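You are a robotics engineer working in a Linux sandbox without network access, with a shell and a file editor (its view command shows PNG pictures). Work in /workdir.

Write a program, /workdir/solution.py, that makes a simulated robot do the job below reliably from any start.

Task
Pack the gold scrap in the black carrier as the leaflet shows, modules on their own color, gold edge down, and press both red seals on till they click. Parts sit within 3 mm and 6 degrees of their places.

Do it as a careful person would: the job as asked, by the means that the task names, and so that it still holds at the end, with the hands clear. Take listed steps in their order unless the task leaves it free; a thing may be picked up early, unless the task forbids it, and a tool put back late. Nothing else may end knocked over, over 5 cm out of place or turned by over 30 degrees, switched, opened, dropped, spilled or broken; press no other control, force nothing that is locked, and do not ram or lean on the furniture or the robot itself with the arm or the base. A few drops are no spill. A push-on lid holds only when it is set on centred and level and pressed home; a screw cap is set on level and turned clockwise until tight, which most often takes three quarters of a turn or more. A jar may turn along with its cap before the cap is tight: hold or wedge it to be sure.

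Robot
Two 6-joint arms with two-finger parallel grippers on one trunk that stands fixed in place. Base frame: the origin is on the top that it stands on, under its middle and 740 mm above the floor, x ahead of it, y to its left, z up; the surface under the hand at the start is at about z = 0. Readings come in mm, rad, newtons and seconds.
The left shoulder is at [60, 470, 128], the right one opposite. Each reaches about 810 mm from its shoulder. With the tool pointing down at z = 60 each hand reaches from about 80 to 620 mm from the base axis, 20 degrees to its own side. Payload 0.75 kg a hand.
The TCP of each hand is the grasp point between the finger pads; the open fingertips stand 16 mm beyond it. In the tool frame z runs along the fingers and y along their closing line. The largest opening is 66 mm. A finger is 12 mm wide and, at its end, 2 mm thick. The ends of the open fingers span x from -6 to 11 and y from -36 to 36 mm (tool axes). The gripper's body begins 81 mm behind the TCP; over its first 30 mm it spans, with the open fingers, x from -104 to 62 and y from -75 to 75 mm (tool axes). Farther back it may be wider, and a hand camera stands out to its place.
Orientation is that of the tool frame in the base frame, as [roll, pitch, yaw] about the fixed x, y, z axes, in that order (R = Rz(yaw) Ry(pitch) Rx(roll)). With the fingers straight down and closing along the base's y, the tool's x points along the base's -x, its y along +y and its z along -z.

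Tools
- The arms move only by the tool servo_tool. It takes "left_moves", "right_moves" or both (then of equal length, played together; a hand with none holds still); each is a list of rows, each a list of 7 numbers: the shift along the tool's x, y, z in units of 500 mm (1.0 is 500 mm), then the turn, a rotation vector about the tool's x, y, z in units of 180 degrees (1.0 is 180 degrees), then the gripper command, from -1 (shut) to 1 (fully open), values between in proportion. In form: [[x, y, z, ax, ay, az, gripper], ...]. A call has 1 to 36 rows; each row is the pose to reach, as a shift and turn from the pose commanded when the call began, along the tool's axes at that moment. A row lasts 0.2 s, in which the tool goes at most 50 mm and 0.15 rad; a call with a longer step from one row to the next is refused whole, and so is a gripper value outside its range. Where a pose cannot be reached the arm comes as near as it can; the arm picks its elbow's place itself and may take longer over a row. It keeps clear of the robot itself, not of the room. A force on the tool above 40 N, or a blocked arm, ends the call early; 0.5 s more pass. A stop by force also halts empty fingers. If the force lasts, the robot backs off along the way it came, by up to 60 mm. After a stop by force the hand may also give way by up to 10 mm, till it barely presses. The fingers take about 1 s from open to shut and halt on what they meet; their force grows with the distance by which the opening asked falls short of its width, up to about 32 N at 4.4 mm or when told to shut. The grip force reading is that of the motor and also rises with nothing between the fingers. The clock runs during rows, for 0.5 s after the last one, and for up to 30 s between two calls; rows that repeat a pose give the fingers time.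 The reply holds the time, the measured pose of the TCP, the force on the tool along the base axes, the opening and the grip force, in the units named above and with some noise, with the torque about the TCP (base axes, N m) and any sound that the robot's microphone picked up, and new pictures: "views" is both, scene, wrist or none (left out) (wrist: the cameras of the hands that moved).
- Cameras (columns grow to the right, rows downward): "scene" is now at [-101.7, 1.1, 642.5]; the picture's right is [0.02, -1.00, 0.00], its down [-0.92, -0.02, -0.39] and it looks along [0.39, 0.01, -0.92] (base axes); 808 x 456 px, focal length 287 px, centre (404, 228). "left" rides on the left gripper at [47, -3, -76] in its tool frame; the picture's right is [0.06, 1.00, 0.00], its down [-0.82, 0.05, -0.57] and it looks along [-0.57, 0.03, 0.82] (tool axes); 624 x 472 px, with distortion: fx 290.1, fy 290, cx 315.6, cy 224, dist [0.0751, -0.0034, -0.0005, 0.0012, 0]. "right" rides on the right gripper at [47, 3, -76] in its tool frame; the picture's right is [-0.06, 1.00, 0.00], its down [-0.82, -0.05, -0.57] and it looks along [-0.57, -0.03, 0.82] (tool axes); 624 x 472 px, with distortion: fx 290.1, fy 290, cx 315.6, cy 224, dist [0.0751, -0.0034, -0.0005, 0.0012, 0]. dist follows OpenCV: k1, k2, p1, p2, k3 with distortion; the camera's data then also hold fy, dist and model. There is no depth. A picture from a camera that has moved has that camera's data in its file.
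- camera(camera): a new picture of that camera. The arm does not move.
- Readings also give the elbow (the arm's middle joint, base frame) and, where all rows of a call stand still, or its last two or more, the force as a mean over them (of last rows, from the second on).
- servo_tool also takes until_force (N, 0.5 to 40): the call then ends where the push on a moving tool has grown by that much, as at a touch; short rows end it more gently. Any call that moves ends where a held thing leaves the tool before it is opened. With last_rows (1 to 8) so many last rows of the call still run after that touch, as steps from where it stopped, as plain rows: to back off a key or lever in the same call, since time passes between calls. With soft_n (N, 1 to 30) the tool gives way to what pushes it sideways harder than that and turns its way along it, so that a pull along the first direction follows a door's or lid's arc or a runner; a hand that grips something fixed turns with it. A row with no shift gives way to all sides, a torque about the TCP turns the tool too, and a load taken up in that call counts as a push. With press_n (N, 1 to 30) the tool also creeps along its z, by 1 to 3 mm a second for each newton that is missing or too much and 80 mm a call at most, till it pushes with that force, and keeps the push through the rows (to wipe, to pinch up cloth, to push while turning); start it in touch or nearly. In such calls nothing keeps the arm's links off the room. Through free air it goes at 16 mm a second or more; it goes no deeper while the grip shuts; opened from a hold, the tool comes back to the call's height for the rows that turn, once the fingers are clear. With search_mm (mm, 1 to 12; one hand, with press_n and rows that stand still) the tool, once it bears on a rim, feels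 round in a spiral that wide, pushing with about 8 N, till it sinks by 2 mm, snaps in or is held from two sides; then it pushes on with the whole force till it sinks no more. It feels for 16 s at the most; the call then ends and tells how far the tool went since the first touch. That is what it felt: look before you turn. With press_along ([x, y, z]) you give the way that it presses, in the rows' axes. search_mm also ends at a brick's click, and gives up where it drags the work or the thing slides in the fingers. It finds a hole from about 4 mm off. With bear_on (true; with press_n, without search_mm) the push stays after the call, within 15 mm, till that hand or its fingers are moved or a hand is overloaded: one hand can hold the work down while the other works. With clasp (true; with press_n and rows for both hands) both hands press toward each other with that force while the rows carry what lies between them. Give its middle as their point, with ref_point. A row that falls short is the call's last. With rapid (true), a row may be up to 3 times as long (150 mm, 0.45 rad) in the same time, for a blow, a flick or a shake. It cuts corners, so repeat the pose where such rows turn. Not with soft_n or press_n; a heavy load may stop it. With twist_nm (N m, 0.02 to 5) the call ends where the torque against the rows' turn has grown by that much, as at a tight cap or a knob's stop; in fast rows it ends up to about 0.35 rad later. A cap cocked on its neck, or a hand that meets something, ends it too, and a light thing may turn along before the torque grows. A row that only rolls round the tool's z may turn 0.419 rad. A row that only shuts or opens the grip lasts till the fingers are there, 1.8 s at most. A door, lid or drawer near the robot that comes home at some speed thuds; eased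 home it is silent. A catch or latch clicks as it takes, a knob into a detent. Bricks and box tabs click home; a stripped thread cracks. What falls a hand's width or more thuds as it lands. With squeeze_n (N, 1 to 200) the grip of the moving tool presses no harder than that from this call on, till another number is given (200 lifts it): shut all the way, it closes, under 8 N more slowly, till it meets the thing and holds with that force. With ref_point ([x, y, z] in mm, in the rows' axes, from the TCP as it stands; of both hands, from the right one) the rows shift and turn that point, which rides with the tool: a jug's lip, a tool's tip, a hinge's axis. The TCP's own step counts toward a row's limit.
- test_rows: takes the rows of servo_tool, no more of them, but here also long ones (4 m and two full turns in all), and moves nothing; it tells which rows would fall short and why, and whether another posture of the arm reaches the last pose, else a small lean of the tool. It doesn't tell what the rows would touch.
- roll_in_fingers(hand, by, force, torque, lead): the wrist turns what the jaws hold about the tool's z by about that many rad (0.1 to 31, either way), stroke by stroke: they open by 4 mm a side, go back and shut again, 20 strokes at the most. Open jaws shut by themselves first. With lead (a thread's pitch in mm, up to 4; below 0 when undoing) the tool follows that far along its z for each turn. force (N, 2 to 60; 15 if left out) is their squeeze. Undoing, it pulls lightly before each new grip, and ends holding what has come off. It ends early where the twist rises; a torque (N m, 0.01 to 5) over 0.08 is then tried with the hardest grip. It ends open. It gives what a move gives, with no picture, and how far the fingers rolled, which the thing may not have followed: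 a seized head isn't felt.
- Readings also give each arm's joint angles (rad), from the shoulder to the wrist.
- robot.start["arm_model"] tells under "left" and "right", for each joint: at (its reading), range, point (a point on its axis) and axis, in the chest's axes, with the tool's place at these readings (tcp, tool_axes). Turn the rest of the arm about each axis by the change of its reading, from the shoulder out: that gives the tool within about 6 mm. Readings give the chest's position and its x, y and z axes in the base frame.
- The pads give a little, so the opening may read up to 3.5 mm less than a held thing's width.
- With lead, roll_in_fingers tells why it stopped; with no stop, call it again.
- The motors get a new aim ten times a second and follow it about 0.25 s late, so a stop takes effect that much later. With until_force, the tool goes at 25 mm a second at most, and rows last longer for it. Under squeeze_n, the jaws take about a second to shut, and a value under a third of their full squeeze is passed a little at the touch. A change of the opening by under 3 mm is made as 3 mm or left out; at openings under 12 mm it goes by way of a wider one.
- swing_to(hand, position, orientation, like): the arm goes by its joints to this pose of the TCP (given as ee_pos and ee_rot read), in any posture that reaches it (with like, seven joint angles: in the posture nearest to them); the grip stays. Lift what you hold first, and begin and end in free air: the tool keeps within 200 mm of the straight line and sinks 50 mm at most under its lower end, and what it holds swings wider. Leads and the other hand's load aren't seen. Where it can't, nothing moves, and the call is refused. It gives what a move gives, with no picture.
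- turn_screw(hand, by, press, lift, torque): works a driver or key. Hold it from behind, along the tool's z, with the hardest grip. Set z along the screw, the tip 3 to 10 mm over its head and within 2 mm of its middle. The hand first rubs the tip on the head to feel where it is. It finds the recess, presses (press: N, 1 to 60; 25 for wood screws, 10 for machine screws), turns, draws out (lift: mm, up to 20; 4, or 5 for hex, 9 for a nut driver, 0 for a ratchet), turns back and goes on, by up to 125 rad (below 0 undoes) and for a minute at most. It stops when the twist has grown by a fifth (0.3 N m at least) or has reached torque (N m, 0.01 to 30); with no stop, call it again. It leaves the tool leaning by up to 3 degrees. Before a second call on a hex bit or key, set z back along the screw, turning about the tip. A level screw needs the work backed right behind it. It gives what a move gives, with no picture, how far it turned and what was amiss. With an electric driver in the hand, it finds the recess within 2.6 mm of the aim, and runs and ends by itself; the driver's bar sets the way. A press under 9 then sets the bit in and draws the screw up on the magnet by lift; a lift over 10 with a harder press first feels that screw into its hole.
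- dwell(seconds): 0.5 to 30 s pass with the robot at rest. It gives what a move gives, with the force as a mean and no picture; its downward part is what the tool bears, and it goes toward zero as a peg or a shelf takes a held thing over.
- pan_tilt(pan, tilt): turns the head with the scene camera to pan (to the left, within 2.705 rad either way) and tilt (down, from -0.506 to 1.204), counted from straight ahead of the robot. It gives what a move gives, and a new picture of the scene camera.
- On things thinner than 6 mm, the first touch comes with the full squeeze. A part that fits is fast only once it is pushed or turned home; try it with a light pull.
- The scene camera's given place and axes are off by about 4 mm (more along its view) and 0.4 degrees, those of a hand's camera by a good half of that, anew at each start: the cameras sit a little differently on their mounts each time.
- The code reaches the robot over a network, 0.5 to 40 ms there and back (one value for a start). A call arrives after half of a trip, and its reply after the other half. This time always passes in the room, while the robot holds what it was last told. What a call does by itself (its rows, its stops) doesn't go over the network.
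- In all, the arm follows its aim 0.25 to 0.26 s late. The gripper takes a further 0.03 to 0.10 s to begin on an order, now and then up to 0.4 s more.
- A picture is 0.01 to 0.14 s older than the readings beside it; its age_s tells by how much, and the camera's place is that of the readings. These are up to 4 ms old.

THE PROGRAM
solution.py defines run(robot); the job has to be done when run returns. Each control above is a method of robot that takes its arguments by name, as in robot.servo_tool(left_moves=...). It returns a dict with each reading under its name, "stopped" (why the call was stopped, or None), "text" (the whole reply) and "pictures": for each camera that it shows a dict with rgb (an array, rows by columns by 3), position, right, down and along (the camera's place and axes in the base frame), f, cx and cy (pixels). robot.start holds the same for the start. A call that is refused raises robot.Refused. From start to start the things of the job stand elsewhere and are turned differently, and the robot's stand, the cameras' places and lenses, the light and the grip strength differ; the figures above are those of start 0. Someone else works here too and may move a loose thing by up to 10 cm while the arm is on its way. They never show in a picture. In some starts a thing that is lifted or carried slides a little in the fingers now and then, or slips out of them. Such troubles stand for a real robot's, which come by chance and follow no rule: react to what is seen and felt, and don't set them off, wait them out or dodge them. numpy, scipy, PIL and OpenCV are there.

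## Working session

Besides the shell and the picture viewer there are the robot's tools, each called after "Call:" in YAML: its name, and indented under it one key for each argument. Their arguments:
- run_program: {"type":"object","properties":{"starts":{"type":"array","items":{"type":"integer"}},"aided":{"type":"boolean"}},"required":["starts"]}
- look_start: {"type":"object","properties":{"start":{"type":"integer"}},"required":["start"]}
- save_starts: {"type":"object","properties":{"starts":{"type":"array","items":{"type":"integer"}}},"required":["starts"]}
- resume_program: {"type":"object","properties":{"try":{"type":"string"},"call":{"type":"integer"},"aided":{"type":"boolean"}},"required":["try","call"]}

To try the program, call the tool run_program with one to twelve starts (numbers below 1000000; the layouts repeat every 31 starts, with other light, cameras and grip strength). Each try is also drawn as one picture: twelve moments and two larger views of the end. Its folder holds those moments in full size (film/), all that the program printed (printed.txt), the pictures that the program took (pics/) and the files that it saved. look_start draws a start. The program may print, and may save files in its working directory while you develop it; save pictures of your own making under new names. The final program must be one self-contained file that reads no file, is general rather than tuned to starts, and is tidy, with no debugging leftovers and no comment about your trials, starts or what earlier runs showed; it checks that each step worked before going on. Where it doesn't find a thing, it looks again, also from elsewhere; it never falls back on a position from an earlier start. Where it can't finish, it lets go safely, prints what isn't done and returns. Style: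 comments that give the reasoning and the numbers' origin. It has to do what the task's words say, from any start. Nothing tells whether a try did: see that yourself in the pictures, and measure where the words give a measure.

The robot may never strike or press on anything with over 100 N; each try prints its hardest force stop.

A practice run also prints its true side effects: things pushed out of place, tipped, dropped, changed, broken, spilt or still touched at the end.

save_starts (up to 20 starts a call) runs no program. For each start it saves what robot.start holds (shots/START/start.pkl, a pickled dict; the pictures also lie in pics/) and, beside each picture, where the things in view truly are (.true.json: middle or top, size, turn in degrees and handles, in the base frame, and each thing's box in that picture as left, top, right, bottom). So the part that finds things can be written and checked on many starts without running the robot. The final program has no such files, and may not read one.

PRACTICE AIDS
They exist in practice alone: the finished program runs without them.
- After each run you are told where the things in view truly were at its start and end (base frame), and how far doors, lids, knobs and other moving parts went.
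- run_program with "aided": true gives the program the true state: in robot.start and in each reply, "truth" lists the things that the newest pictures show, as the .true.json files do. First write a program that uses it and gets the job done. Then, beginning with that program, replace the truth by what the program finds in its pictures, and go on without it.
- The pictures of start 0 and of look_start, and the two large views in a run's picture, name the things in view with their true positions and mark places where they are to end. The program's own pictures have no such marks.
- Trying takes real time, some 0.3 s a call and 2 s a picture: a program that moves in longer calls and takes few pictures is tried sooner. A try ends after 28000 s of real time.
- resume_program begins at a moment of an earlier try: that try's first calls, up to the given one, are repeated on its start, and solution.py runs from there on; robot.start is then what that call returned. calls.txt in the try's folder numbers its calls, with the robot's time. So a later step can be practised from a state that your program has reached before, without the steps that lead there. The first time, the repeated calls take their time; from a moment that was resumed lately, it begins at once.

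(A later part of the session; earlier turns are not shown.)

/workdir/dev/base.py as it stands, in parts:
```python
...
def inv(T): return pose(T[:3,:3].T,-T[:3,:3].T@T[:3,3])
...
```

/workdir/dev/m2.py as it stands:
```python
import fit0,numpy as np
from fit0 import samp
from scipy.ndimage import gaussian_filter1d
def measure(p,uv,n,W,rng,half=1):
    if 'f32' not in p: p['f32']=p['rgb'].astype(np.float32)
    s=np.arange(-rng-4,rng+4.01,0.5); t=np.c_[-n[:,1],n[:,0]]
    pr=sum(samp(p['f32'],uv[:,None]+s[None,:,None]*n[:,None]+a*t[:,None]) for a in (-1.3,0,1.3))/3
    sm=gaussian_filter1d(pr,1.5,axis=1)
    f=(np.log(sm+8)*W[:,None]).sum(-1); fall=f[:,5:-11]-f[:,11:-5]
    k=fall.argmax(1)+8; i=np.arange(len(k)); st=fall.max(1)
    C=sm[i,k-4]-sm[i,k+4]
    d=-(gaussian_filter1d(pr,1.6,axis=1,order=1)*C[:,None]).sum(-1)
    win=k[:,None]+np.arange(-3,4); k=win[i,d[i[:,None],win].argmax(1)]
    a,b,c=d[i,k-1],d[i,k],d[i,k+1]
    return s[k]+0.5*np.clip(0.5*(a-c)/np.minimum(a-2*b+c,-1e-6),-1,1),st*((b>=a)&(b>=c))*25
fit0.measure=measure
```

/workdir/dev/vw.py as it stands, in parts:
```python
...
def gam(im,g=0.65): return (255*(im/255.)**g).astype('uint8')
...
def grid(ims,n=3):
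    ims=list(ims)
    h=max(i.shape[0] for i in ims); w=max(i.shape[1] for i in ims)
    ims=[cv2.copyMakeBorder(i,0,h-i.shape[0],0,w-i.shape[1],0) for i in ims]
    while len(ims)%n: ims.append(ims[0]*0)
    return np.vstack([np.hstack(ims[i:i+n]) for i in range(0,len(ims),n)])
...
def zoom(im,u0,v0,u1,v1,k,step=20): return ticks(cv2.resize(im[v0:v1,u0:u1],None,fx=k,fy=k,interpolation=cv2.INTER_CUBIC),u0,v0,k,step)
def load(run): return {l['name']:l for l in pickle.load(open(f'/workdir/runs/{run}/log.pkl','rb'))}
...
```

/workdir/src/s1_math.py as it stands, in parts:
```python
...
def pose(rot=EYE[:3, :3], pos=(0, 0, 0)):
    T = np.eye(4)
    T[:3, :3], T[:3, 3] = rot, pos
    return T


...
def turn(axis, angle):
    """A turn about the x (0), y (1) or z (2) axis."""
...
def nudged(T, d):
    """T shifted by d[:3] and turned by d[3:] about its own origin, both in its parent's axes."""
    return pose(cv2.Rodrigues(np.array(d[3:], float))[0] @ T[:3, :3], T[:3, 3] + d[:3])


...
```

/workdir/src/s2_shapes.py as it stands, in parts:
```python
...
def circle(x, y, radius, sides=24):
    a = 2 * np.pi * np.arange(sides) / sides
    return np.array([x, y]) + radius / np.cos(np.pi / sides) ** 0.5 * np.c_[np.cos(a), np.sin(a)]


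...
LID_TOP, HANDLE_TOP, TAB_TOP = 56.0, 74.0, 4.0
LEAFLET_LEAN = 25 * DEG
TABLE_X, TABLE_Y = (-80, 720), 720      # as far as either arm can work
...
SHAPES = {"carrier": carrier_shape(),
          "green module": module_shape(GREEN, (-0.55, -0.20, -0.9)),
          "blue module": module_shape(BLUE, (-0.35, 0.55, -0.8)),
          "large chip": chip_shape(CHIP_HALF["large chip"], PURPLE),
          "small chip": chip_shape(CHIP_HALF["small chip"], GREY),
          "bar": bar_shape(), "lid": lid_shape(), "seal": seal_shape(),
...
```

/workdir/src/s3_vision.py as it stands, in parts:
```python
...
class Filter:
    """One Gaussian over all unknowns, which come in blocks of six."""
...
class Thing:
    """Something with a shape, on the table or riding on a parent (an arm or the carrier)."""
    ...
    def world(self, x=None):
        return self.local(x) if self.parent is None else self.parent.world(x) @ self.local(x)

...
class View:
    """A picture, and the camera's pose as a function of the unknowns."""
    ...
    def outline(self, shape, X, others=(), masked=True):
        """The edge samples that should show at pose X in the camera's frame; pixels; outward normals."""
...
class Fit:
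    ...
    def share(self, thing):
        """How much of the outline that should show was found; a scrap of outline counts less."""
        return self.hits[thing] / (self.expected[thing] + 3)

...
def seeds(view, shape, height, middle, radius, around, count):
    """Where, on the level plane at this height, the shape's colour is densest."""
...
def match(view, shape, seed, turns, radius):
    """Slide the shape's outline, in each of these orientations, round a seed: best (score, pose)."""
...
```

```bash
cd /workdir; cat dev/base.py; cat dev/vw.py; cat dev/leaf.py; cat solution.py
```

```text
import numpy as np, cv2, pickle, time
from scipy.spatial.transform import Rotation as Rot
np.set_printoptions(suppress=True,precision=2,linewidth=200)
DOWN=np.diag([-1.,1,-1])
def Rz(a): return Rot.from_euler('z',a).as_matrix()
def Ry(a): return Rot.from_euler('y',a).as_matrix()
def Rx(a): return Rot.from_euler('x',a).as_matrix()
def pose(R=np.eye(3),p=(0,0,0)):
    T=np.eye(4); T[:3,:3]=R; T[:3,3]=p; return T
def inv(T): return pose(T[:3,:3].T,-T[:3,:3].T@T[:3,3])
def rv(R): return Rot.from_matrix(R[:3,:3]).as_rotvec()
def wrap(a): return (a+np.pi)%(2*np.pi)-np.pi
UP,FORE,HAND,BEND=np.hypot(300,60),300.,199.74,np.arctan2(60,300)
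LO=np.array([-3.054,-1.815,0.2,-3.054,-1.83,-3.054]); HI=np.array([3.054,1.22,3.1,3.054,2.199,3.054])
def fk(sh,q):
    R1=Rz(q[0]); R2=R1@Ry(q[1]); R3=R2@Ry(q[2])
    w=sh+R2@[60,0,300]+R3@[0,0,FORE]
    R=R3@Rz(q[3])@Ry(q[4])@Rz(q[5])
    return pose(R,w+R[:,2]*HAND)
def ik(sh,T):
    w=T[:3,3]-T[:3,2]*HAND-sh
    d=np.linalg.norm(w); c=(d*d-UP*UP-FORE*FORE)/(2*UP*FORE)
    if abs(c)>1: return None
    e=np.arccos(c)
    q0=np.arctan2(w[1],w[0]); q1=np.arctan2(np.hypot(w[0],w[1]),w[2])-np.arctan2(FORE*np.sin(e),UP+FORE*c)-BEND; q2=e+BEND
    M=(Rz(q0)@Ry(q1+q2)).T@T[:3,:3]
    return np.array([q0,q1,q2,np.arctan2(M[1,2],M[0,2]),np.arccos(np.clip(M[2,2],-1,1)),np.arctan2(M[2,1],-M[2,0])])
REC=[]
class Arm:
    def __init__(s,robot,side):
        s.r=robot; s.side=side; s.last=robot.start
        s.sh=np.array([60,470. if side=='left' else -470.,128])
        s.T=s.meas(); s.g=1.
    def meas(s):
        return pose(Rot.from_euler('xyz',s.last[s.side+'_ee_rot']).as_matrix(),s.last[s.side+'_ee_pos'])
    def ok(s,T):
        q=ik(s.sh,T); return q is not None and (q>LO+0.02).all() and (q<HI-0.02).all() and q[2]>0.35
    def swing(s,T):
        s.last=s.r.swing_to(hand=s.side,position=[float(x) for x in T[:3,3]],orientation=[float(x) for x in Rot.from_matrix(T[:3,:3]).as_euler('xyz')])
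        s.T=T.copy(); s.rep('swing')
    def rep(s,tag='',quiet=False):
        M=s.meas(); qc=ik(s.sh,s.T); qm=ik(s.sh,M)
        REC.append(dict(side=s.side,tag=tag,T=s.T.copy(),M=M,F=s.last[s.side+'_force'],Mo=s.last[s.side+'_moment'],t=s.last['time'],w=s.last[s.side+"_width"],q=s.last[s.side+"_joint angles"]))
        if not quiet: print(s.side[0],tag,'t',s.last['time'],'cmd',s.T[:3,3].round(1),'err',(M-s.T)[:3,3].round(1),'dq',None if qc is None or qm is None else ((qm-qc)*1000).round(1),'F',s.last[s.side+'_force'],'w',s.last[s.side+'_width'],s.last[s.side+'_grasp_force'])
    def go(s,T=None,g=None,step=40,hold=0,tag='',quiet=False,**kw):
        T=s.T if T is None else T
        if not s.ok(T): print('UNREACHABLE',T[:3,3],ik(s.sh,T)); return None
        if g is not None: s.g=g
        while True:
            D=inv(s.T)@T; d=D[:3,3]; w=rv(D)
            n=int(max(1,np.ceil(np.linalg.norm(d)/step),np.ceil(np.linalg.norm(w)/0.14)))
            m=min(n,36-hold)
            rows=[[*(d*k/n/500),*(w*k/n/np.pi),s.g] for k in range(1,m+1)]
            rows+=[rows[-1]]*hold
            s.last=s.r.servo_tool(**{s.side+'_moves':[[float(x) for x in r] for r in rows]},**kw)
            s.T=s.T@pose(Rot.from_rotvec(w*m/n).as_matrix(),d*m/n)
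            odd=s.last['stopped'] or 'reach' in s.last['text']
            if odd: print([l for l in s.last['text'].split('\n') if not l.startswith(('left_','right_','chest','head'))]); s.T=s.meas()
            if m==n or odd: break
        s.rep(tag,quiet)
        return s.last
LOG=[]
def snap(robot,cam,name,arm=None):
    r=robot.camera(camera=cam)
    LOG.append(dict(name=name,cam=cam,pic=r['pictures'][cam],truth=r.get('truth'),M=None if arm is None else arm.meas(),w=None if arm is None else arm.last[arm.side+'_width']))
    return r
def dump():
    pickle.dump(LOG,open('log.pkl','wb')); pickle.dump(REC,open('rec.pkl','wb'))
def aim(at,dist,yaw,pitch):
    """tool pose whose camera looks at 'at' from dist, heading yaw, looking down by pitch"""
    R=Rz(yaw)@Ry(pitch-np.radians(55))@DOWN
    along=R@[-0.574,0,0.819]
    return pose(R,np.array(at)-along*dist-R@[47,0,-76])
def jac(sh,q):
    T=fk(sh,q); J=[]
    for e in np.eye(6):
        U=fk(sh,q+1e-6*e); J.append(np.r_[(U-T)[:3,3],rv(U@inv(T))]/1e-6)
    return np.array(J).T
import cv2,numpy as np,pickle
def gam(im,g=0.65): return (255*(im/255.)**g).astype('uint8')
def bgr(pic,g=0.65): return gam(np.ascontiguousarray(pic['rgb'][:,:,::-1]),g)
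def grid(ims,n=3):
    ims=list(ims)
    h=max(i.shape[0] for i in ims); w=max(i.shape[1] for i in ims)
    ims=[cv2.copyMakeBorder(i,0,h-i.shape[0],0,w-i.shape[1],0) for i in ims]
    while len(ims)%n: ims.append(ims[0]*0)
    return np.vstack([np.hstack(ims[i:i+n]) for i in range(0,len(ims),n)])
def ticks(im,u0,v0,k,step=20):
    im=im.copy()
    for u in range(int(np.ceil(u0/step))*step,int(u0+im.shape[1]/k),step):
        x=int((u-u0+.5)*k); cv2.line(im,(x,0),(x,6),(0,255,255)); cv2.putText(im,str(u),(x-10,17),0,0.35,(0,255,255))
    for v in range(int(np.ceil(v0/step))*step,int(v0+im.shape[0]/k),step):
        y=int((v-v0+.5)*k); cv2.line(im,(0,y),(6,y),(0,255,255)); cv2.putText(im,str(v),(8,y+4),0,0.35,(0,255,255))
    return im
def zoom(im,u0,v0,u1,v1,k,step=20): return ticks(cv2.resize(im[v0:v1,u0:u1],None,fx=k,fy=k,interpolation=cv2.INTER_CUBIC),u0,v0,k,step)
def load(run): return {l['name']:l for l in pickle.load(open(f'/workdir/runs/{run}/log.pkl','rb'))}
def plot(series,w=600,h=260,title='',xlim=None,ylim=None,lines=True):
    im=np.full((h,w,3),255,np.uint8); A=np.vstack([np.c_[s[0],s[1]] for s in series])
    xl=xlim or (A[:,0].min(),A[:,0].max()+1e-9); yl=ylim or (A[:,1].min(),A[:,1].max()+1e-9)
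    f=lambda x,y:(int(35+(x-xl[0])/(xl[1]-xl[0])*(w-45)),int(h-18-(y-yl[0])/(yl[1]-yl[0])*(h-36)))
    def tk(l):
        s=10**np.floor(np.log10((l[1]-l[0])/4)); s*=1 if (l[1]-l[0])/s<9 else 2 if (l[1]-l[0])/s<18 else 5
        return np.arange(np.ceil(l[0]/s)*s,l[1]+1e-9,s)
    for x in tk(xl): cv2.line(im,f(x,yl[0]),f(x,yl[1]),(225,)*3); cv2.putText(im,f'{x:.4g}',(f(x,0)[0]-8,h-4),0,.35,(0,0,0))
    for y in tk(yl): cv2.line(im,f(xl[0],y),f(xl[1],y),(225,)*3 if abs(y)>1e-9 else (120,)*3); cv2.putText(im,f'{y:.3g}',(2,f(0,y)[1]+4),0,.35,(0,0,0))
    for s,c in zip(series,[(255,0,0),(0,0,255),(0,150,0),(0,150,200),(200,0,200),(0,0,0)]*5):
        P=[f(x,y) for x,y in zip(s[0],s[1])]
        for p in P: cv2.circle(im,p,2,c,-1)
        if lines:
            for a,b in zip(P,P[1:]): cv2.line(im,a,b,c)
    cv2.putText(im,title,(40,12),0,.45,(0,100,0)); return im
import m2
from geo3 import *; import json
g=dict(y0=96.5,lean=25,hw=210,z0=0)
def b(s,g):
    face=S.shift(-g['y0'],0,g['z0'])@S.turn(1,np.radians(g['lean'])-np.pi/2)
    for side in (-1,1): s.edge((0,side*g['hw'],0),(280,side*g['hw'],0),(0,0,1),(0,0,-1),(0,side,0),S.WHITE,10,face)
    s.edge((0,-200,0),(0,200,0),(0,0,1),(0,0,-1),(-1,0,0),S.WHITE,10,face)
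    s.edge((297,-200,0),(297,200,0),(0,0,1),(0,0,-1),(1,0,0),S.WHITE,10,face)
model=mk(b,g); ims=[]
for s in (4,6,29,30):
    d=pickle.load(open(f'/workdir/shots/{s}/start.pkl','rb')); p=d['pictures']['scene']
    o=[o for o in json.load(open(f'/workdir/shots/{s}/pics/000_scene.true.json'))['things'] if 'leaflet' in o['name']][0]
    T=inv(campose(p))@pose(Rz(np.radians(o['yaw']+90)),[*o['centre'][:2],0])
    im=cv2.resize(bgr(p,1),None,fx=2,fy=2); E=model(inv(T)[:3,3],g); draw(im,p,T,E[0],2); u=(proj(p,app(T,E[0])).mean(0)*2).astype(int); ims.append(im[:420,u[0]-240:u[0]+240])
cv2.imwrite('../v/a.png',grid(ims,4))
import numpy as np, cv2, pickle, time
from scipy.spatial.transform import Rotation as Rot
np.set_printoptions(suppress=True,precision=2,linewidth=200)
DOWN=np.diag([-1.,1,-1])
def Rz(a): return Rot.from_euler('z',a).as_matrix()
def Ry(a): return Rot.from_euler('y',a).as_matrix()
def Rx(a): return Rot.from_euler('x',a).as_matrix()
def pose(R=np.eye(3),p=(0,0,0)):
    T=np.eye(4); T[:3,:3]=R; T[:3,3]=p; return T
def inv(T): return pose(T[:3,:3].T,-T[:3,:3].T@T[:3,3])
def rv(R): return Rot.from_matrix(R[:3,:3]).as_rotvec()
def wrap(a): return (a+np.pi)%(2*np.pi)-np.pi
UP,FORE,HAND,BEND=np.hypot(300,60),300.,199.74,np.arctan2(60,300)
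LO=np.array([-3.054,-1.815,0.2,-3.054,-1.83,-3.054]); HI=np.array([3.054,1.22,3.1,3.054,2.199,3.054])
def fk(sh,q):
    R1=Rz(q[0]); R2=R1@Ry(q[1]); R3=R2@Ry(q[2])
    w=sh+R2@[60,0,300]+R3@[0,0,FORE]
    R=R3@Rz(q[3])@Ry(q[4])@Rz(q[5])
    return pose(R,w+R[:,2]*HAND)
def ik(sh,T):
    w=T[:3,3]-T[:3,2]*HAND-sh
    d=np.linalg.norm(w); c=(d*d-UP*UP-FORE*FORE)/(2*UP*FORE)
    if abs(c)>1: return None
    e=np.arccos(c)
    q0=np.arctan2(w[1],w[0]); q1=np.arctan2(np.hypot(w[0],w[1]),w[2])-np.arctan2(FORE*np.sin(e),UP+FORE*c)-BEND; q2=e+BEND
    M=(Rz(q0)@Ry(q1+q2)).T@T[:3,:3]
    return np.array([q0,q1,q2,np.arctan2(M[1,2],M[0,2]),np.arccos(np.clip(M[2,2],-1,1)),np.arctan2(M[2,1],-M[2,0])])
REC=[]
class Arm:
    def __init__(s,robot,side):
        s.r=robot; s.side=side; s.last=robot.start
        s.sh=np.array([60,470. if side=='left' else -470.,128])
        s.T=s.meas(); s.g=1.
    def meas(s):
        return pose(Rot.from_euler('xyz',s.last[s.side+'_ee_rot']).as_matrix(),s.last[s.side+'_ee_pos'])
    def ok(s,T):
        q=ik(s.sh,T); return q is not None and (q>LO+0.02).all() and (q<HI-0.02).all() and q[2]>0.35
    def swing(s,T):
        s.last=s.r.swing_to(hand=s.side,position=[float(x) for x in T[:3,3]],orientation=[float(x) for x in Rot.from_matrix(T[:3,:3]).as_euler('xyz')])
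        s.T=T.copy(); s.rep('swing')
    def rep(s,tag='',quiet=False):
        M=s.meas(); qc=ik(s.sh,s.T); qm=ik(s.sh,M)
        REC.append(dict(side=s.side,tag=tag,T=s.T.copy(),M=M,F=s.last[s.side+'_force'],Mo=s.last[s.side+'_moment'],t=s.last['time'],w=s.last[s.side+"_width"],q=s.last[s.side+"_joint angles"]))
        if not quiet: print(s.side[0],tag,'t',s.last['time'],'cmd',s.T[:3,3].round(1),'err',(M-s.T)[:3,3].round(1),'dq',None if qc is None or qm is None else ((qm-qc)*1000).round(1),'F',s.last[s.side+'_force'],'w',s.last[s.side+'_width'],s.last[s.side+'_grasp_force'])
    def go(s,T=None,g=None,step=40,hold=0,tag='',quiet=False,**kw):
        T=s.T if T is None else T
        if not s.ok(T): print('UNREACHABLE',T[:3,3],ik(s.sh,T)); return None
        if g is not None: s.g=g
        while True:
            D=inv(s.T)@T; d=D[:3,3]; w=rv(D)
            n=int(max(1,np.ceil(np.linalg.norm(d)/step),np.ceil(np.linalg.norm(w)/0.14)))
            m=min(n,36-hold)
            rows=[[*(d*k/n/500),*(w*k/n/np.pi),s.g] for k in range(1,m+1)]
            rows+=[rows[-1]]*hold
            s.last=s.r.servo_tool(**{s.side+'_moves':[[float(x) for x in r] for r in rows]},**kw)
            s.T=s.T@pose(Rot.from_rotvec(w*m/n).as_matrix(),d*m/n)
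            odd=s.last['stopped'] or 'reach' in s.last['text']
            if odd: print([l for l in s.last['text'].split('\n') if not l.startswith(('left_','right_','chest','head'))]); s.T=s.meas()
            if m==n or odd: break
        s.rep(tag,quiet)
        return s.last
LOG=[]
def snap(robot,cam,name,arm=None):
    r=robot.camera(camera=cam)
    LOG.append(dict(name=name,cam=cam,pic=r['pictures'][cam],truth=r.get('truth'),M=None if arm is None else arm.meas(),w=None if arm is None else arm.last[arm.side+'_width']))
    return r
def dump():
    pickle.dump(LOG,open('log.pkl','wb')); pickle.dump(REC,open('rec.pkl','wb'))
def aim(at,dist,yaw,pitch):
    """tool pose whose camera looks at 'at' from dist, heading yaw, looking down by pitch"""
    R=Rz(yaw)@Ry(pitch-np.radians(55))@DOWN
    along=R@[-0.574,0,0.819]
    return pose(R,np.array(at)-along*dist-R@[47,0,-76])
def jac(sh,q):
    T=fk(sh,q); J=[]
    for e in np.eye(6):
        U=fk(sh,q+1e-6*e); J.append(np.r_[(U-T)[:3,3],rv(U@inv(T))]/1e-6)
    return np.array(J).T
def both(robot,L,R,PL,PR,tag=''):
    kw={}
    for A,P in ((L,PL),(R,PR)):
        rows=[]
        for T in P:
            D=inv(A.T)@T; rows.append([float(x) for x in (*(D[:3,3]/500),*(rv(D)/np.pi),A.g)])
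        kw[A.side+'_moves']=rows; A.T=P[-1]
    r=robot.servo_tool(**kw)
    for A in (L,R): A.last=r; A.rep(tag,True)
def up(T,h): U=T.copy(); U[2,3]+=h; return U
def run(robot):
    R=Arm(robot,'right'); L=Arm(robot,'left'); L.swing(pose(DOWN,[250,160,150]))
    R.swing(pose(DOWN,[300,-300,200])); R.go(pose(DOWN,[300,-50,150])); L.go(pose(DOWN,[250,160,100])); R.go(pose(DOWN,[300,-50,100]))
    B={A:A.T.copy() for A in (L,R)}
    rng=np.random.default_rng(0)
    def prof(k,A):
        T=B[A].copy(); T[:3,3]+=rng.uniform(-1.5,1.5,3); T[:3,:3]=Rot.from_rotvec(rng.uniform(-.005,.005,3)).as_matrix()@T[:3,:3]
        S=lambda h,a=1:fk(A.sh,ik(A.sh,up(T,h))+a*np.array([.018,0,0,.025,.025,.03]))
        return [[up(T,15)]*3+[T]*2,
                [up(T,15)]*2+[up(T,h) for h in (12,9,6,3,0)],
                [S(20)]*2+[up(T,12)]*3+[T]*2,
                [S(20)]*2+[up(T,12)]*2+[up(T,h) for h in (9,6,3,0)],
                [S(20)]*3+[T]*2,
                [S(20)]*3+[S(10,.5),T,T],
                [up(T,25)]*2+[S(20,-1),S(20,1),S(20,-.7),S(20,.5),S(20,-.3),S(20,.15),up(T,20),up(T,10),T,T],
                [up(T,15)]*2+[up(T,h) for h in np.arange(14,-1,-1.)]][k]
    for k in range(8):
        for i in range(14): both(robot,L,R,prof(k,L),prof(k,R),tag=f'p{k}')
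    pickle.dump(REC,open('rec.pkl','wb'))
```

```bash
cd /workdir; python3 - <<'E'
import pickle,json
s=pickle.load(open('shots/4/start.pkl','rb'))
print(s.keys())
for k,v in s['pictures'].items(): print(k,{a:(b if a!='rgb' else b.shape) for a,b in v.items()})
print(s['text'][:1500])
import glob
print(glob.glob('shots/4/pics/*'))
t=json.load(open(glob.glob('shots/4/pics/*scene.true.json')[0]))
print(t.keys())
for x in t['things']: print(x)
print(s['arm_model'])
E
```

```text
dict_keys(['stopped', 'text', 'time', 'left_ee_pos', 'left_ee_rot', 'left_force', 'left_moment', 'left_width', 'left_grasp_force', 'left_joint angles', 'left_elbow', 'right_ee_pos', 'right_ee_rot', 'right_force', 'right_moment', 'right_width', 'right_grasp_force', 'right_joint angles', 'right_elbow', 'chest position', 'chest axes', 'head pan, tilt', 'pictures', 'arm_model'])
scene {'position': array([-94.5,   1.6, 648.7]), 'right': array([ 0.0244, -0.9997,  0.    ]), 'down': array([-0.8785, -0.0214, -0.4773]), 'along': array([ 0.4771,  0.0116, -0.8788]), 'f': 332.8, 'cx': 404.0, 'cy': 228.0, 'age_s': 0.019, 'rgb': (456, 808, 3)}
right {'position': array([ 249.1, -191.8,  384.2]), 'right': array([ 0.0539,  0.9984, -0.0151]), 'down': array([ 0.8243, -0.036 ,  0.5651]), 'along': array([ 0.5637, -0.0429, -0.8249]), 'f': 290.1, 'cx': 315.6, 'cy': 224.0, 'fy': 290.0, 'dist': array([ 0.0751, -0.0034, -0.0005,  0.0012,  0.    ]), 'model': 'radial', 'age_s': 0.044, 'rgb': (472, 624, 3)}
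left {'position': array([297.5,  70.8, 282.3]), 'right': array([-0.0541,  0.9983,  0.0207]), 'down': array([0.8248, 0.033 , 0.5645]), 'along': array([ 0.5628,  0.0477, -0.8252]), 'f': 290.1, 'cx': 315.6, 'cy': 224.0, 'fy': 290.0, 'dist': array([ 0.0751, -0.0034, -0.0005,  0.0012,  0.    ]), 'model': 'radial', 'age_s': 0.038, 'rgb': (472, 624, 3)}
time: 0.0
left_ee_pos: [344.2, 74.5, 206.4]
left_ee_rot: [3.122, -0.014, 3.135]
left_force: [0.2, -0.5, -0.2]
left_moment: [0.0, -0.01, 0.01]
left_width: 65.9
left_grasp_force: 0.0
left_joint angles: [0.948, 0.496, 0.0, 0.934, 0.0, 1.737, 0.941]
left_elbow: [174.1, 311.9, 363.9]
right_ee_pos: [294.1, -196.3, 307.6]
right_ee_rot: [-3.126, -0.012, -3.138]
right_force: [-0.6, -0.1, 0.5]
right_moment: [0.01, 0.01, 0.03]
right_width: 65.9
right_grasp_force: 0.1
right_joint angles: [0.864, 0.056, 0.0, 1.236, 0.0, 1.873, 0.859]
right_elbow: [109.1, -411.9, 424.1]
chest position: [-0.1, 0.0, 127.9]
chest axes: [[1.0, -0.0002, 0.0], [0.0002, 1.0, 0.0], [0.0, 0.0, 1.0]]
head pan, tilt: [0.024, 1.073]
['shots/4/pics/000_scene.png', 'shots/4/pics/000_left.json', 'shots/4/pics/000_left.png', 'shots/4/pics/000_scene.json', 'shots/4/pics/000_scene.true.json', 'shots/4/pics/000_right.true.json', 'shots/4/pics/000_right.png', 'shots/4/pics/000_left.true.json', 'shots/4/pics/000_right.json']
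dict_keys(['time_s', 'things'])
{'name': 'shipping carrier', 'centre': [204.0, 29.0, 26.0], 'size': [336.0, 168.0, 52.0], 'yaw': -89.0, 'tilt': 0, 'foot_top_z': [0.0, 52.0], 'box': [312, 215, 479, 290]}
{'name': 'memory module', 'centre': [185.0, -231.0, 23.0], 'size': [4.0, 133.0, 30.0], 'yaw': -90.0, 'tilt': 0, 'foot_top_z': [8.0, 38.0], 'box': [516, 226, 531, 292]}
{'name': 'memory module', 'centre': [185.0, -309.0, 23.0], 'size': [4.0, 133.0, 30.0], 'yaw': -90.0, 'tilt': 0, 'foot_top_z': [8.0, 38.0], 'box': [552, 227, 572, 293]}
{'name': 'memory module', 'centre': [185.0, -257.0, 23.0], 'size': [4.0, 133.0, 30.0], 'yaw': -90.0, 'tilt': 0, 'foot_top_z': [8.0, 38.0], 'box': [529, 227, 545, 292]}
{'name': 'memory module', 'centre': [185.0, -335.0, 23.0], 'size': [4.0, 133.0, 30.0], 'yaw': -90.0, 'tilt': 0, 'foot_top_z': [8.0, 38.0], 'box': [565, 227, 586, 293]}
{'name': 'memory module', 'centre': [185.0, -205.0, 23.0], 'size': [4.0, 133.0, 30.0], 'yaw': -90.0, 'tilt': 0, 'foot_top_z': [8.0, 38.0], 'box': [504, 226, 517, 292]}
{'name': 'memory module', 'centre': [185.0, -283.0, 23.0], 'size': [4.0, 133.0, 30.0], 'yaw': -90.0, 'tilt': 0, 'foot_top_z': [8.0, 38.0], 'box': [541, 227, 558, 293]}
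{'name': 'large ceramic chip', 'centre': [330.0, -170.0, 20.0], 'size': [49.0, 49.0, 8.0], 'yaw': -90.0, 'tilt': 0, 'foot_top_z': [16.0, 24.0], 'box': [475, 189, 499, 209]}
{'name': 'large ceramic chip', 'centre': [330.0, -315.0, 20.0], 'size': [49.0, 49.0, 8.0], 'yaw': -90.0, 'tilt': 0, 'foot_top_z': [16.0, 24.0], 'box': [538, 191, 564, 210]}
{'name': 'small ceramic chip', 'centre': [335.0, -245.0, 20.0], 'size': [35.0, 35.0, 8.0], 'yaw': -107.0, 'tilt': 0, 'foot_top_z': [16.0, 24.0], 'box': [510, 189, 529, 206]}
{'name': 'small ceramic chip', 'centre': [331.0, -378.0, 20.0], 'size': [35.0, 35.0, 8.0], 'yaw': -78.0, 'tilt': 0, 'foot_top_z': [16.0, 24.0], 'box': [569, 193, 590, 208]}
{'name': 'keeper bar', 'centre': [357.0, 54.0, 8.0], 'size': [140.0, 16.0, 16.0], 'yaw': -75.0, 'tilt': 0, 'foot_top_z': [0.0, 16.0], 'box': [358, 180, 418, 200]}
{'name': 'carrier lid', 'centre': [381.0, 409.0, 37.0], 'size': [332.0, 158.0, 74.0], 'yaw': 90.0, 'tilt': 0, 'foot_top_z': [0.0, 74.0], 'box': [164, 140, 311, 209]}
{'name': 'press seal', 'centre': [53.0, -140.0, 9.0], 'size': [18.0, 18.0, 17.0], 'yaw': 151.0, 'tilt': 0, 'foot_top_z': [0.0, 17.0], 'box': [477, 318, 489, 330]}
{'name': 'press seal', 'centre': [275.0, -316.0, 9.0], 'size': [18.0, 18.0, 17.0], 'yaw': 166.0, 'tilt': 0, 'foot_top_z': [0.0, 17.0], 'box': [548, 219, 559, 230]}
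{'name': 'packing leaflet', 'centre': [502.0, -41.0, 133.0], 'size': [420.0, 193.0, 265.0], 'yaw': -88.0, 'tilt': 0, 'foot_top_z': [0.0, 265.0], 'box': [334, 30, 543, 176]}
{'left': {'at': [0.94754, 0.4948, 0.0, 0.93427, 0.0007, 1.73695, 0.94056], 'range': [[-3.05433, 3.05433], [-1.81514, 1.22173], [0.0, 0.0], [0.03491, 3.10669], [-3.05433, 3.05433], [-1.8326, 2.19911], [-3.05433, 3.05433]], 'point': [[60.0, 470.0, -48.0], [60.0, 470.0, 0.0], [60.0, 470.0, 0.0], [173.7, 311.8, 235.8], [289.3, 151.0, 264.0], [347.1, 70.6, 278.2], [345.6, 72.7, 173.5]], 'axis': [[0.0, 0.0, -1.0], [0.812, 0.5837, 0.0], [0.0, 0.0, 0.0], [0.812, 0.5837, 0.0], [-0.5779, 0.8038, -0.1413], [0.812, 0.5836, -0.0007], [0.0148, -0.0193, 0.9997]], 'slides': [False, False, False, False, False, False, False], 'tcp': [344.2, 74.5, 78.5], 'tool_axes': [[-0.9999, 0.0062, 0.0141], [0.0065, 0.9998, 0.0192], [-0.014, 0.0193, -0.9997]]}, 'right': {'at': [0.86341, 0.05533, 0.0, 1.23499, 0.00035, 1.87204, 0.858], 'range': [[-3.05433, 3.05433], [-1.81514, 1.22173], [0.0, 0.0], [0.03491, 3.10669], [-3.05433, 3.05433], [-1.8326, 2.19911], [-3.05433, 3.05433]], 'point': [[60.0, -470.0, -48.0], [60.0, -470.0, 0.0], [60.0, -470.0, 0.0], [109.4, -412.2, 296.3], [234.3, -266.1, 351.7], [296.7, -193.1, 379.3], [295.3, -194.7, 274.6]], 'axis': [[0.0, 0.0, 1.0], [-0.7601, 0.6498, 0.0], [0.0, 0.0, 0.0], [-0.7601, 0.6498, 0.0], [0.6245, 0.7304, 0.2768], [-0.7601, 0.6498, 0.0003], [-0.0137, -0.0156, -0.9998]], 'slides': [False, False, False, False, False, False, False], 'tcp': [294.1, -196.2, 179.6], 'tool_axes': [[-0.9999, -0.0046, 0.013], [-0.0048, 0.9999, -0.0155], [-0.0129, -0.0156, -0.9998]]}}
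```

View /workdir/start0/pics/000_scene.png

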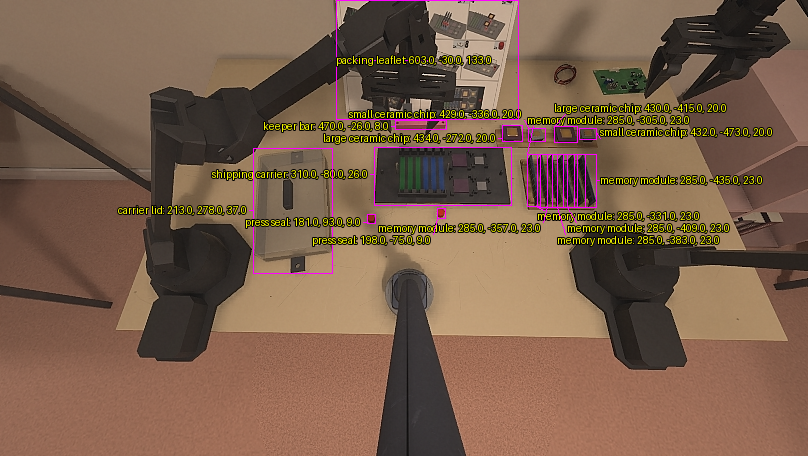

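```bash
cd /workdir/dev; sed -i 's/(4,6,29,30)/(4,6,29,21)/' leaf.py; python3 leaf.py; ls ../runs/004_start8 | head -20; cat ../runs/004_start8/calls.txt | head -20
```

```text
calls.txt
film
film.png
log.pkl
pics
printed.txt
rec.pkl
solution.py
1 1.5 s swing_to
2 2.9 s swing_to
3 3.6 s servo_tool
4 5.7 s servo_tool
5 6.7 s servo_tool
6 6.7 s camera
7 7.4 s servo_tool
8 10.3 s servo_tool
9 11.3 s servo_tool
10 11.3 s camera
11 12.0 s servo_tool
12 14.9 s servo_tool
13 16.1 s servo_tool
14 16.1 s camera
15 17.0 s servo_tool
16 18.0 s servo_tool
17 19.1 s servo_tool
18 19.1 s camera
19 20.1 s servo_tool
20 21.2 s servo_tool
```

View /workdir/v/a.png

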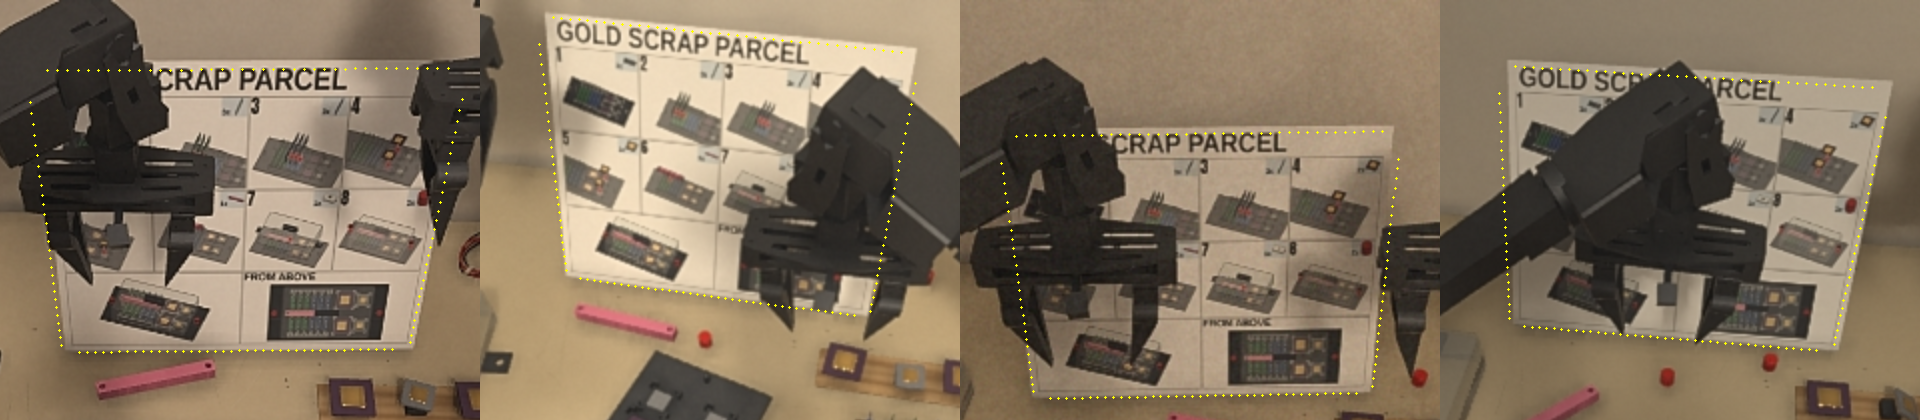

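```bash
cd /workdir; sed -i 's/LEAFLET_LEAN = 25 \* DEG/LEAFLET_LEAN = 30 * DEG/' src/s2_shapes.py
cat > dev/lib.py <<'E'
"""loads the src parts as one module S, plus truth and drawing helpers"""
import glob,types,json,pickle,sys,time,numpy as np,cv2
sys.path.insert(0,'/workdir/dev')
from vw import *
np.set_printoptions(suppress=True,precision=2,linewidth=200)
S=types.ModuleType('S'); sys.modules['S']=S
for f in sorted(glob.glob('/workdir/src/s[0-9]*.py')): exec(compile(open(f).read(),f,'exec'),S.__dict__)
NAMES={'shipping carrier':'carrier','memory module':'module','large ceramic chip':'large chip','small ceramic chip':'small chip','keeper bar':'bar','carrier lid':'lid','press seal':'seal','packing leaflet':'leaflet'}
def shot(s):
    return pickle.load(open(f'/workdir/shots/{s}/start.pkl','rb')),json.load(open(f'/workdir/shots/{s}/pics/000_scene.true.json'))['things']
def campose(p):
    return S.pose(S.Rotation.from_matrix(np.array([p['right'],p['down'],p['along']]).T).as_matrix(),p['position'])
def yaw(T): return np.degrees(np.arctan2(T[1,0],T[0,0]))
def overlay(view,things,k=1,g=0.7,col=(0,255,255)):
    im=cv2.resize(gam(np.ascontiguousarray(view.rgb[:,:,::-1]),g),None,fx=k,fy=k,interpolation=cv2.INTER_CUBIC)
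    for t in things:
        X=S.inv(view.world())@t.world()
        rows,uv,n=view.outline(t.shape,X,[(S.inv(view.world())@o.world(),o.shape.boxes) for o in things if o is not t],masked=t.kind!='fingers')
        for u in uv: cv2.circle(im,tuple(int(round(c)) for c in (u+.5)*k-.5),0 if k<2 else 1,col,-1)
    return im
E
cat > dev/t1.py <<'E'
from lib import *
import sys
for s in map(int,sys.argv[1:]):
    d,truth=shot(s); p=d['pictures']['scene']
    K=S.Filter(); blk=K.add([3,3,5,.006,.006,.006]); C=campose(p)
    view=S.View(p,lambda x=None:C@S.nudged(S.EYE,(K.x if x is None else x)[blk]),blk)
    found=[]
    for kind,z,n,span,step in (('carrier',0,1,360,4),('lid',0,1,180,4),('bar',0,1,180,5),('seal',0,2,1,5),('large chip',16,2,90,10),('small chip',16,2,90,10),('green module',8,3,180,3),('blue module',8,3,180,3)):
        sh=S.SHAPES[kind]; t0=time.time()
        ss=S.seeds(view,sh,z+sh.anchor[2],np.array([320,0,0.]),720,found,n+3)
        out=[]
        for seed in ss:
            sc,T=S.match(view,sh,seed,[S.turn(2,a*S.DEG) for a in range(0,span,step)],max(8,0.4*sh.blob if 'module' not in kind else 50))
            th=S.Thing(K,kind,T); f=S.Fit(K,view,[th],found,reaches=(3,2,2)); W=th.world(f.x)
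            tr=[o for o in truth if NAMES.get(o['name'],'?') in kind]
            e=min([np.hypot(*(W[:2,3]-o['centre'][:2])) for o in tr]+[999])
            out.append((sc,f.share(th),e,th,f))
        out.sort(key=lambda o:-o[0])
        print(s,kind,f'{time.time()-t0:.1f}s',' '.join(f'[{a:.2f} {b:.2f} e{e:.0f}]' for a,b,e,_,_ in out))
        for o in out[:n]:
            o[3].base=o[3].world(np.pad(o[4].x,(0,len(K.x)-len(o[4].x))))
            if o[0]>0.4: found.append(o[3])
    cv2.imwrite(f'../v/s{s}.png',overlay(view,found,2))
E
cd dev; python3 t1.py 0 4 6
```

```text
0 carrier 1.3s [0.52 0.52 e28] [0.16 0.08 e531] [0.15 0.06 e665] [0.15 0.08 e741]
0 lid 0.3s [0.47 0.34 e586] [0.45 0.27 e223] [0.44 0.25 e473] [0.18 0.11 e365]
0 bar 0.2s [0.79 0.72 e14]
0 seal 0.1s [0.91 0.91 e11] [0.90 0.91 e9]
0 large chip 0.2s [0.95 0.92 e19] [0.95 0.74 e15] [0.42 0.21 e34] [0.28 0.17 e76] [0.26 0.11 e67]
0 small chip 0.2s [0.78 0.67 e21] [0.74 0.44 e60] [0.71 0.39 e50] [0.66 0.52 e25] [0.54 0.43 e42]
0 green module 0.4s [0.29 0.33 e433] [0.29 0.33 e433] [0.29 0.30 e432] [0.26 0.32 e345] [0.25 0.16 e349] [0.25 0.32 e346]
0 blue module 0.5s [0.45 0.24 e239] [0.44 0.29 e238] [0.43 0.25 e239] [0.43 0.37 e244] [0.41 0.37 e244] [0.41 0.37 e244]
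4 carrier 1.3s [0.52 0.51 e24] [0.20 0.14 e515] [0.17 0.05 e544] [0.16 0.04 e530]
4 lid 0.3s [0.45 0.32 e198] [0.36 0.26 e118] [0.36 0.35 e133] [0.27 0.20 e226]
4 bar 0.2s [0.94 0.90 e4]
4 seal 0.1s [0.92 0.93 e5] [0.90 0.90 e4] [0.61 0.57 e397]
4 large chip 0.2s [0.95 0.97 e5] [0.94 0.87 e5] [0.28 0.27 e45] [0.24 0.15 e72] [0.23 0.20 e70]
4 small chip 0.2s [0.81 0.78 e5] [0.69 0.27 e63] [0.67 0.53 e6] [0.63 0.34 e75] [0.36 0.33 e45]
4 green module 0.4s [0.27 0.37 e410] [0.26 0.36 e412] [0.26 0.37 e410] [0.24 0.37 e412] [0.24 0.40 e333] [0.24 0.40 e333]
4 blue module 0.5s [0.37 0.16 e229] [0.36 0.39 e245] [0.36 0.15 e229] [0.35 0.34 e274] [0.35 0.39 e225] [0.35 0.34 e274]
6 carrier 1.3s [0.57 0.64 e23] [0.18 0.10 e712] [0.17 0.09 e668] [0.15 0.05 e245]
6 lid 0.2s [0.49 0.38 e689] [0.36 0.14 e303] [0.27 0.11 e999] [0.24 0.27 e999]
6 bar 0.1s [0.81 0.84 e3]
6 seal 0.1s [0.83 0.91 e3]
6 large chip 0.2s [0.92 0.97 e5] [0.90 0.95 e5] [0.27 0.27 e38] [0.21 0.13 e60] [0.20 0.21 e73]
6 small chip 0.2s [0.85 0.90 e3] [0.67 0.67 e5] [0.57 0.27 e58] [0.50 0.41 e88] [0.28 0.31 e48]
6 green module 0.4s [0.23 0.33 e408] [0.23 0.33 e407] [0.23 0.33 e408] [0.23 0.32 e407] [0.23 0.31 e408] [0.21 0.38 e400]
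6 blue module 0.5s [0.36 0.30 e242] [0.36 0.31 e243] [0.36 0.37 e231] [0.36 0.31 e254] [0.36 0.31 e255] [0.35 0.37 e255]
```

```bash
cd /workdir; python3 - <<'E'
import cv2,numpy as np
a=cv2.imread('v/s0.png')[180:580,440:1280]; b=cv2.imread('v/s4.png')[240:680,300:1240]
b=cv2.resize(b,(840,393))
cv2.imwrite('v/a.png',np.hstack([a[:393],b]))
E
```

```text
(no output)
```

View /workdir/v/a.png

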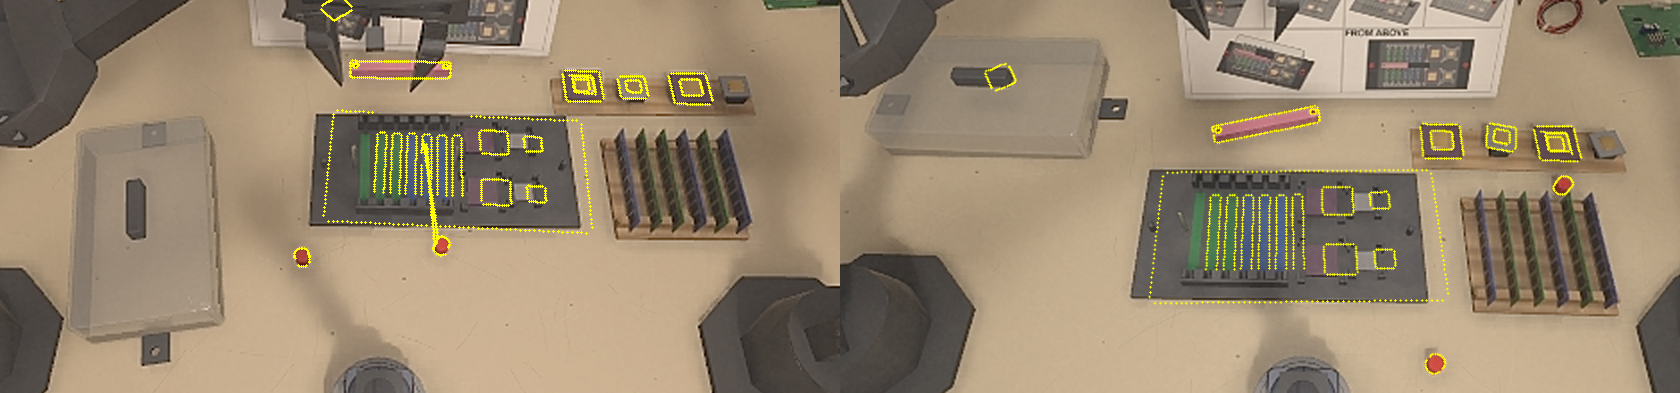

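```bash
cd /workdir/dev; python3 - <<'E'
from lib import *
L=load('004_start8'); print(list(L))
ims=[bgr(L[n]['pic']) for n in ('rk0','rk2','rk4','rk6','rk1','rk7') if n in L]
cv2.imwrite('../v/a.png',grid(ims,3))
E
```

```text
['cl0', 'cl1', 'cl2', 'cl3', 'cl4', 'cl5', 'cl6', 'cl7', 'cl8', 'cl9', 'cl10', 'cl11', 'cl12', 'cl13', 'cl14', 'bar0', 'bar1', 'bar2', 'bar3', 'bar4', 'lid0', 'lid1', 'lid2', 'lid3', 'lid4', 'lid5', 'lid6', 'lid7', 'lid8', 'lid9', 'gl1', 'gl0.5', 'gl0', 'gl-0.5', 'gl-0.75', 'gl-1', 'cr0', 'cr1', 'cr2', 'cr3', 'cr4', 'cr5', 'cr6', 'cr7', 'cr8', 'cr9', 'rk0', 'rk1', 'rk2', 'rk3', 'rk4', 'rk5', 'rk6', 'rk7', 'gr1', 'gr0.5', 'gr0', 'gr-0.5', 'gr-0.75', 'gr-1', 's']
```

View /workdir/v/a.png

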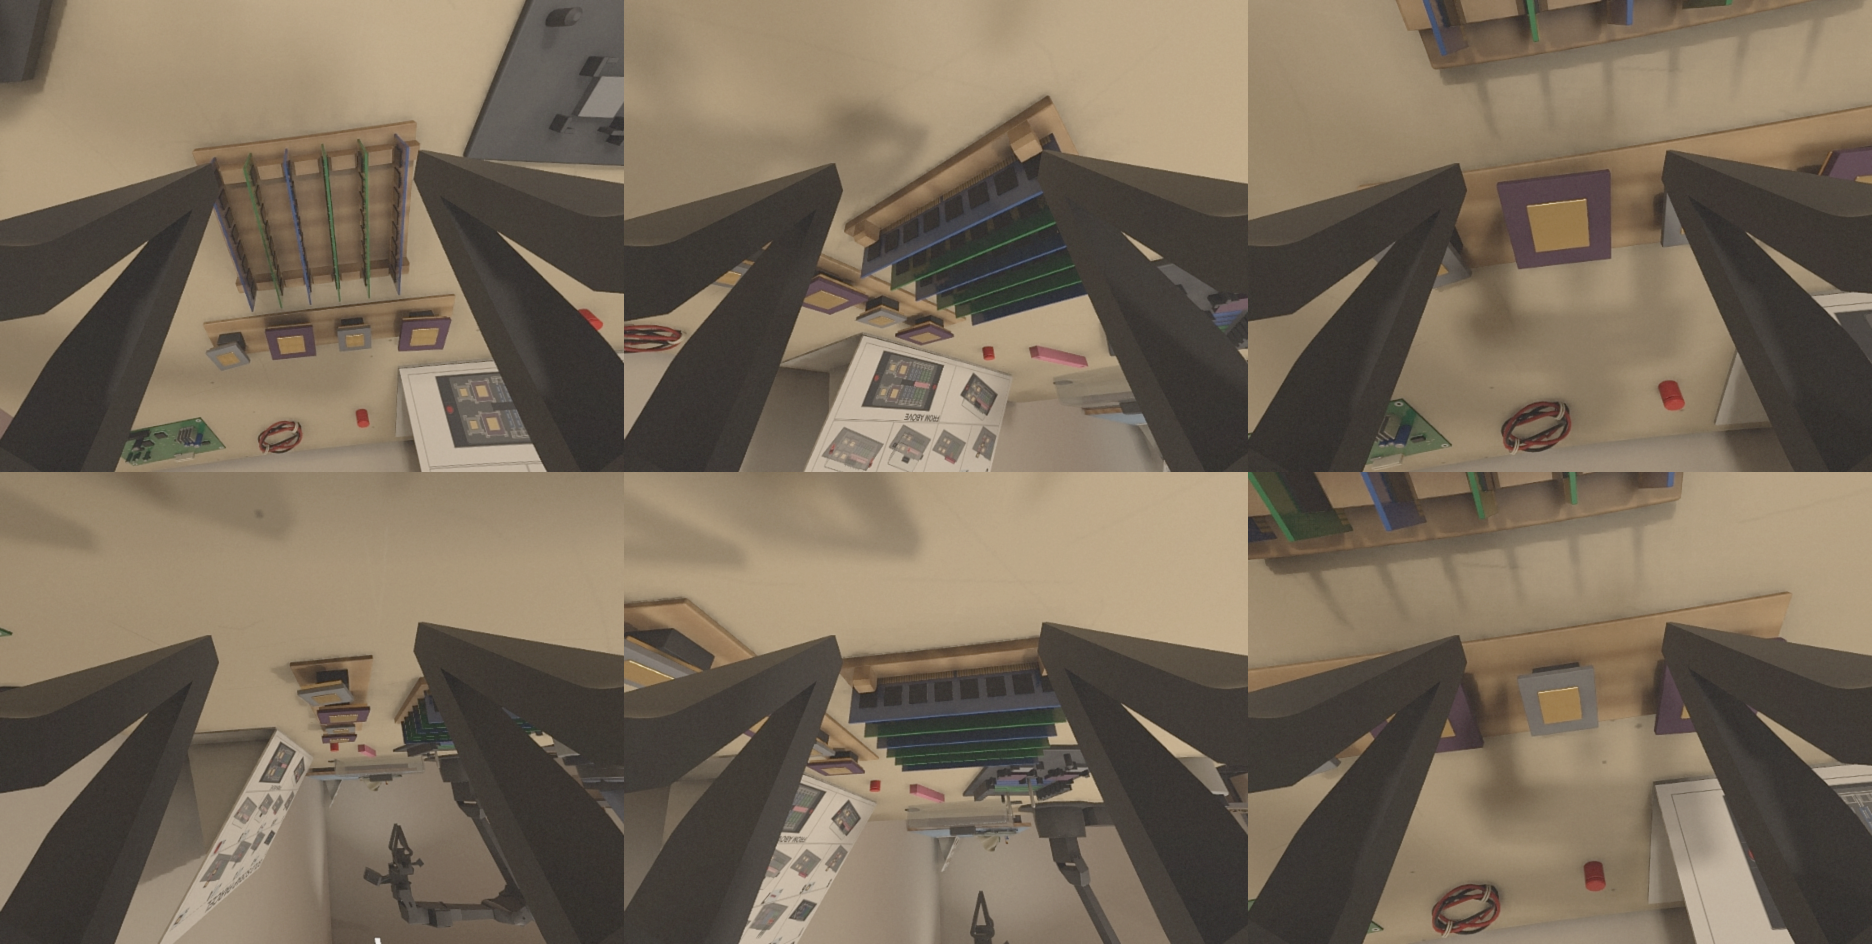

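```bash
cd /workdir/dev; cat > t2.py <<'E'
from lib import *
L=load('004_start8')
d,truth=shot(8)
mods=sorted([o['centre'] for o in truth if 'module' in o['name']],key=lambda c:c[1]); print(mods)
out=[]
for n in ('rk7','rk2'):
    p=L[n]['pic']; C=campose(p)
    K=S.Filter(); blk=K.add([15,15,15,.05,.05,.05])
    view=S.View(p,lambda x=None:C@S.nudged(S.EYE,(K.x if x is None else x)[blk]),blk)
    # corners clicked on the first module
    im=cv2.resize(bgr(p)[120:300,200:460] if n=='rk7' else bgr(p)[100:300,200:460],None,fx=3.6,fy=3.6,interpolation=cv2.INTER_CUBIC); out.append(im)
cv2.imwrite('../v/a.png',grid(out,2))
E
python3 - <<'E'
from lib import *
L=load('004_start8')
for n in ('rk1','rk2','rk3','rk5','rk7'): print(n,L[n]['pic']['position'],L[n]['pic']['along'])
ims=[zoom(bgr(L[n]['pic']),200,v,460,v+150,3.6) for n,v in (('rk1',140),('rk2',140))]
cv2.imwrite('../v/a.png',grid(ims,2))
E
```

```text
rk1 [ 280.6 -492.7  108.6] [ 0.04  0.88 -0.48]
rk2 [ 215.3 -443.4  127.7] [ 0.42  0.66 -0.63]
rk3 [ 254.9 -296.1  139.3] [ 0.57 -0.02 -0.82]
rk5 [ 269.1 -376.7  110.2] [ 0.86 -0.03 -0.51]
rk7 [ 346.2 -240.3  138.1] [ 0.57 -0.02 -0.82]
```

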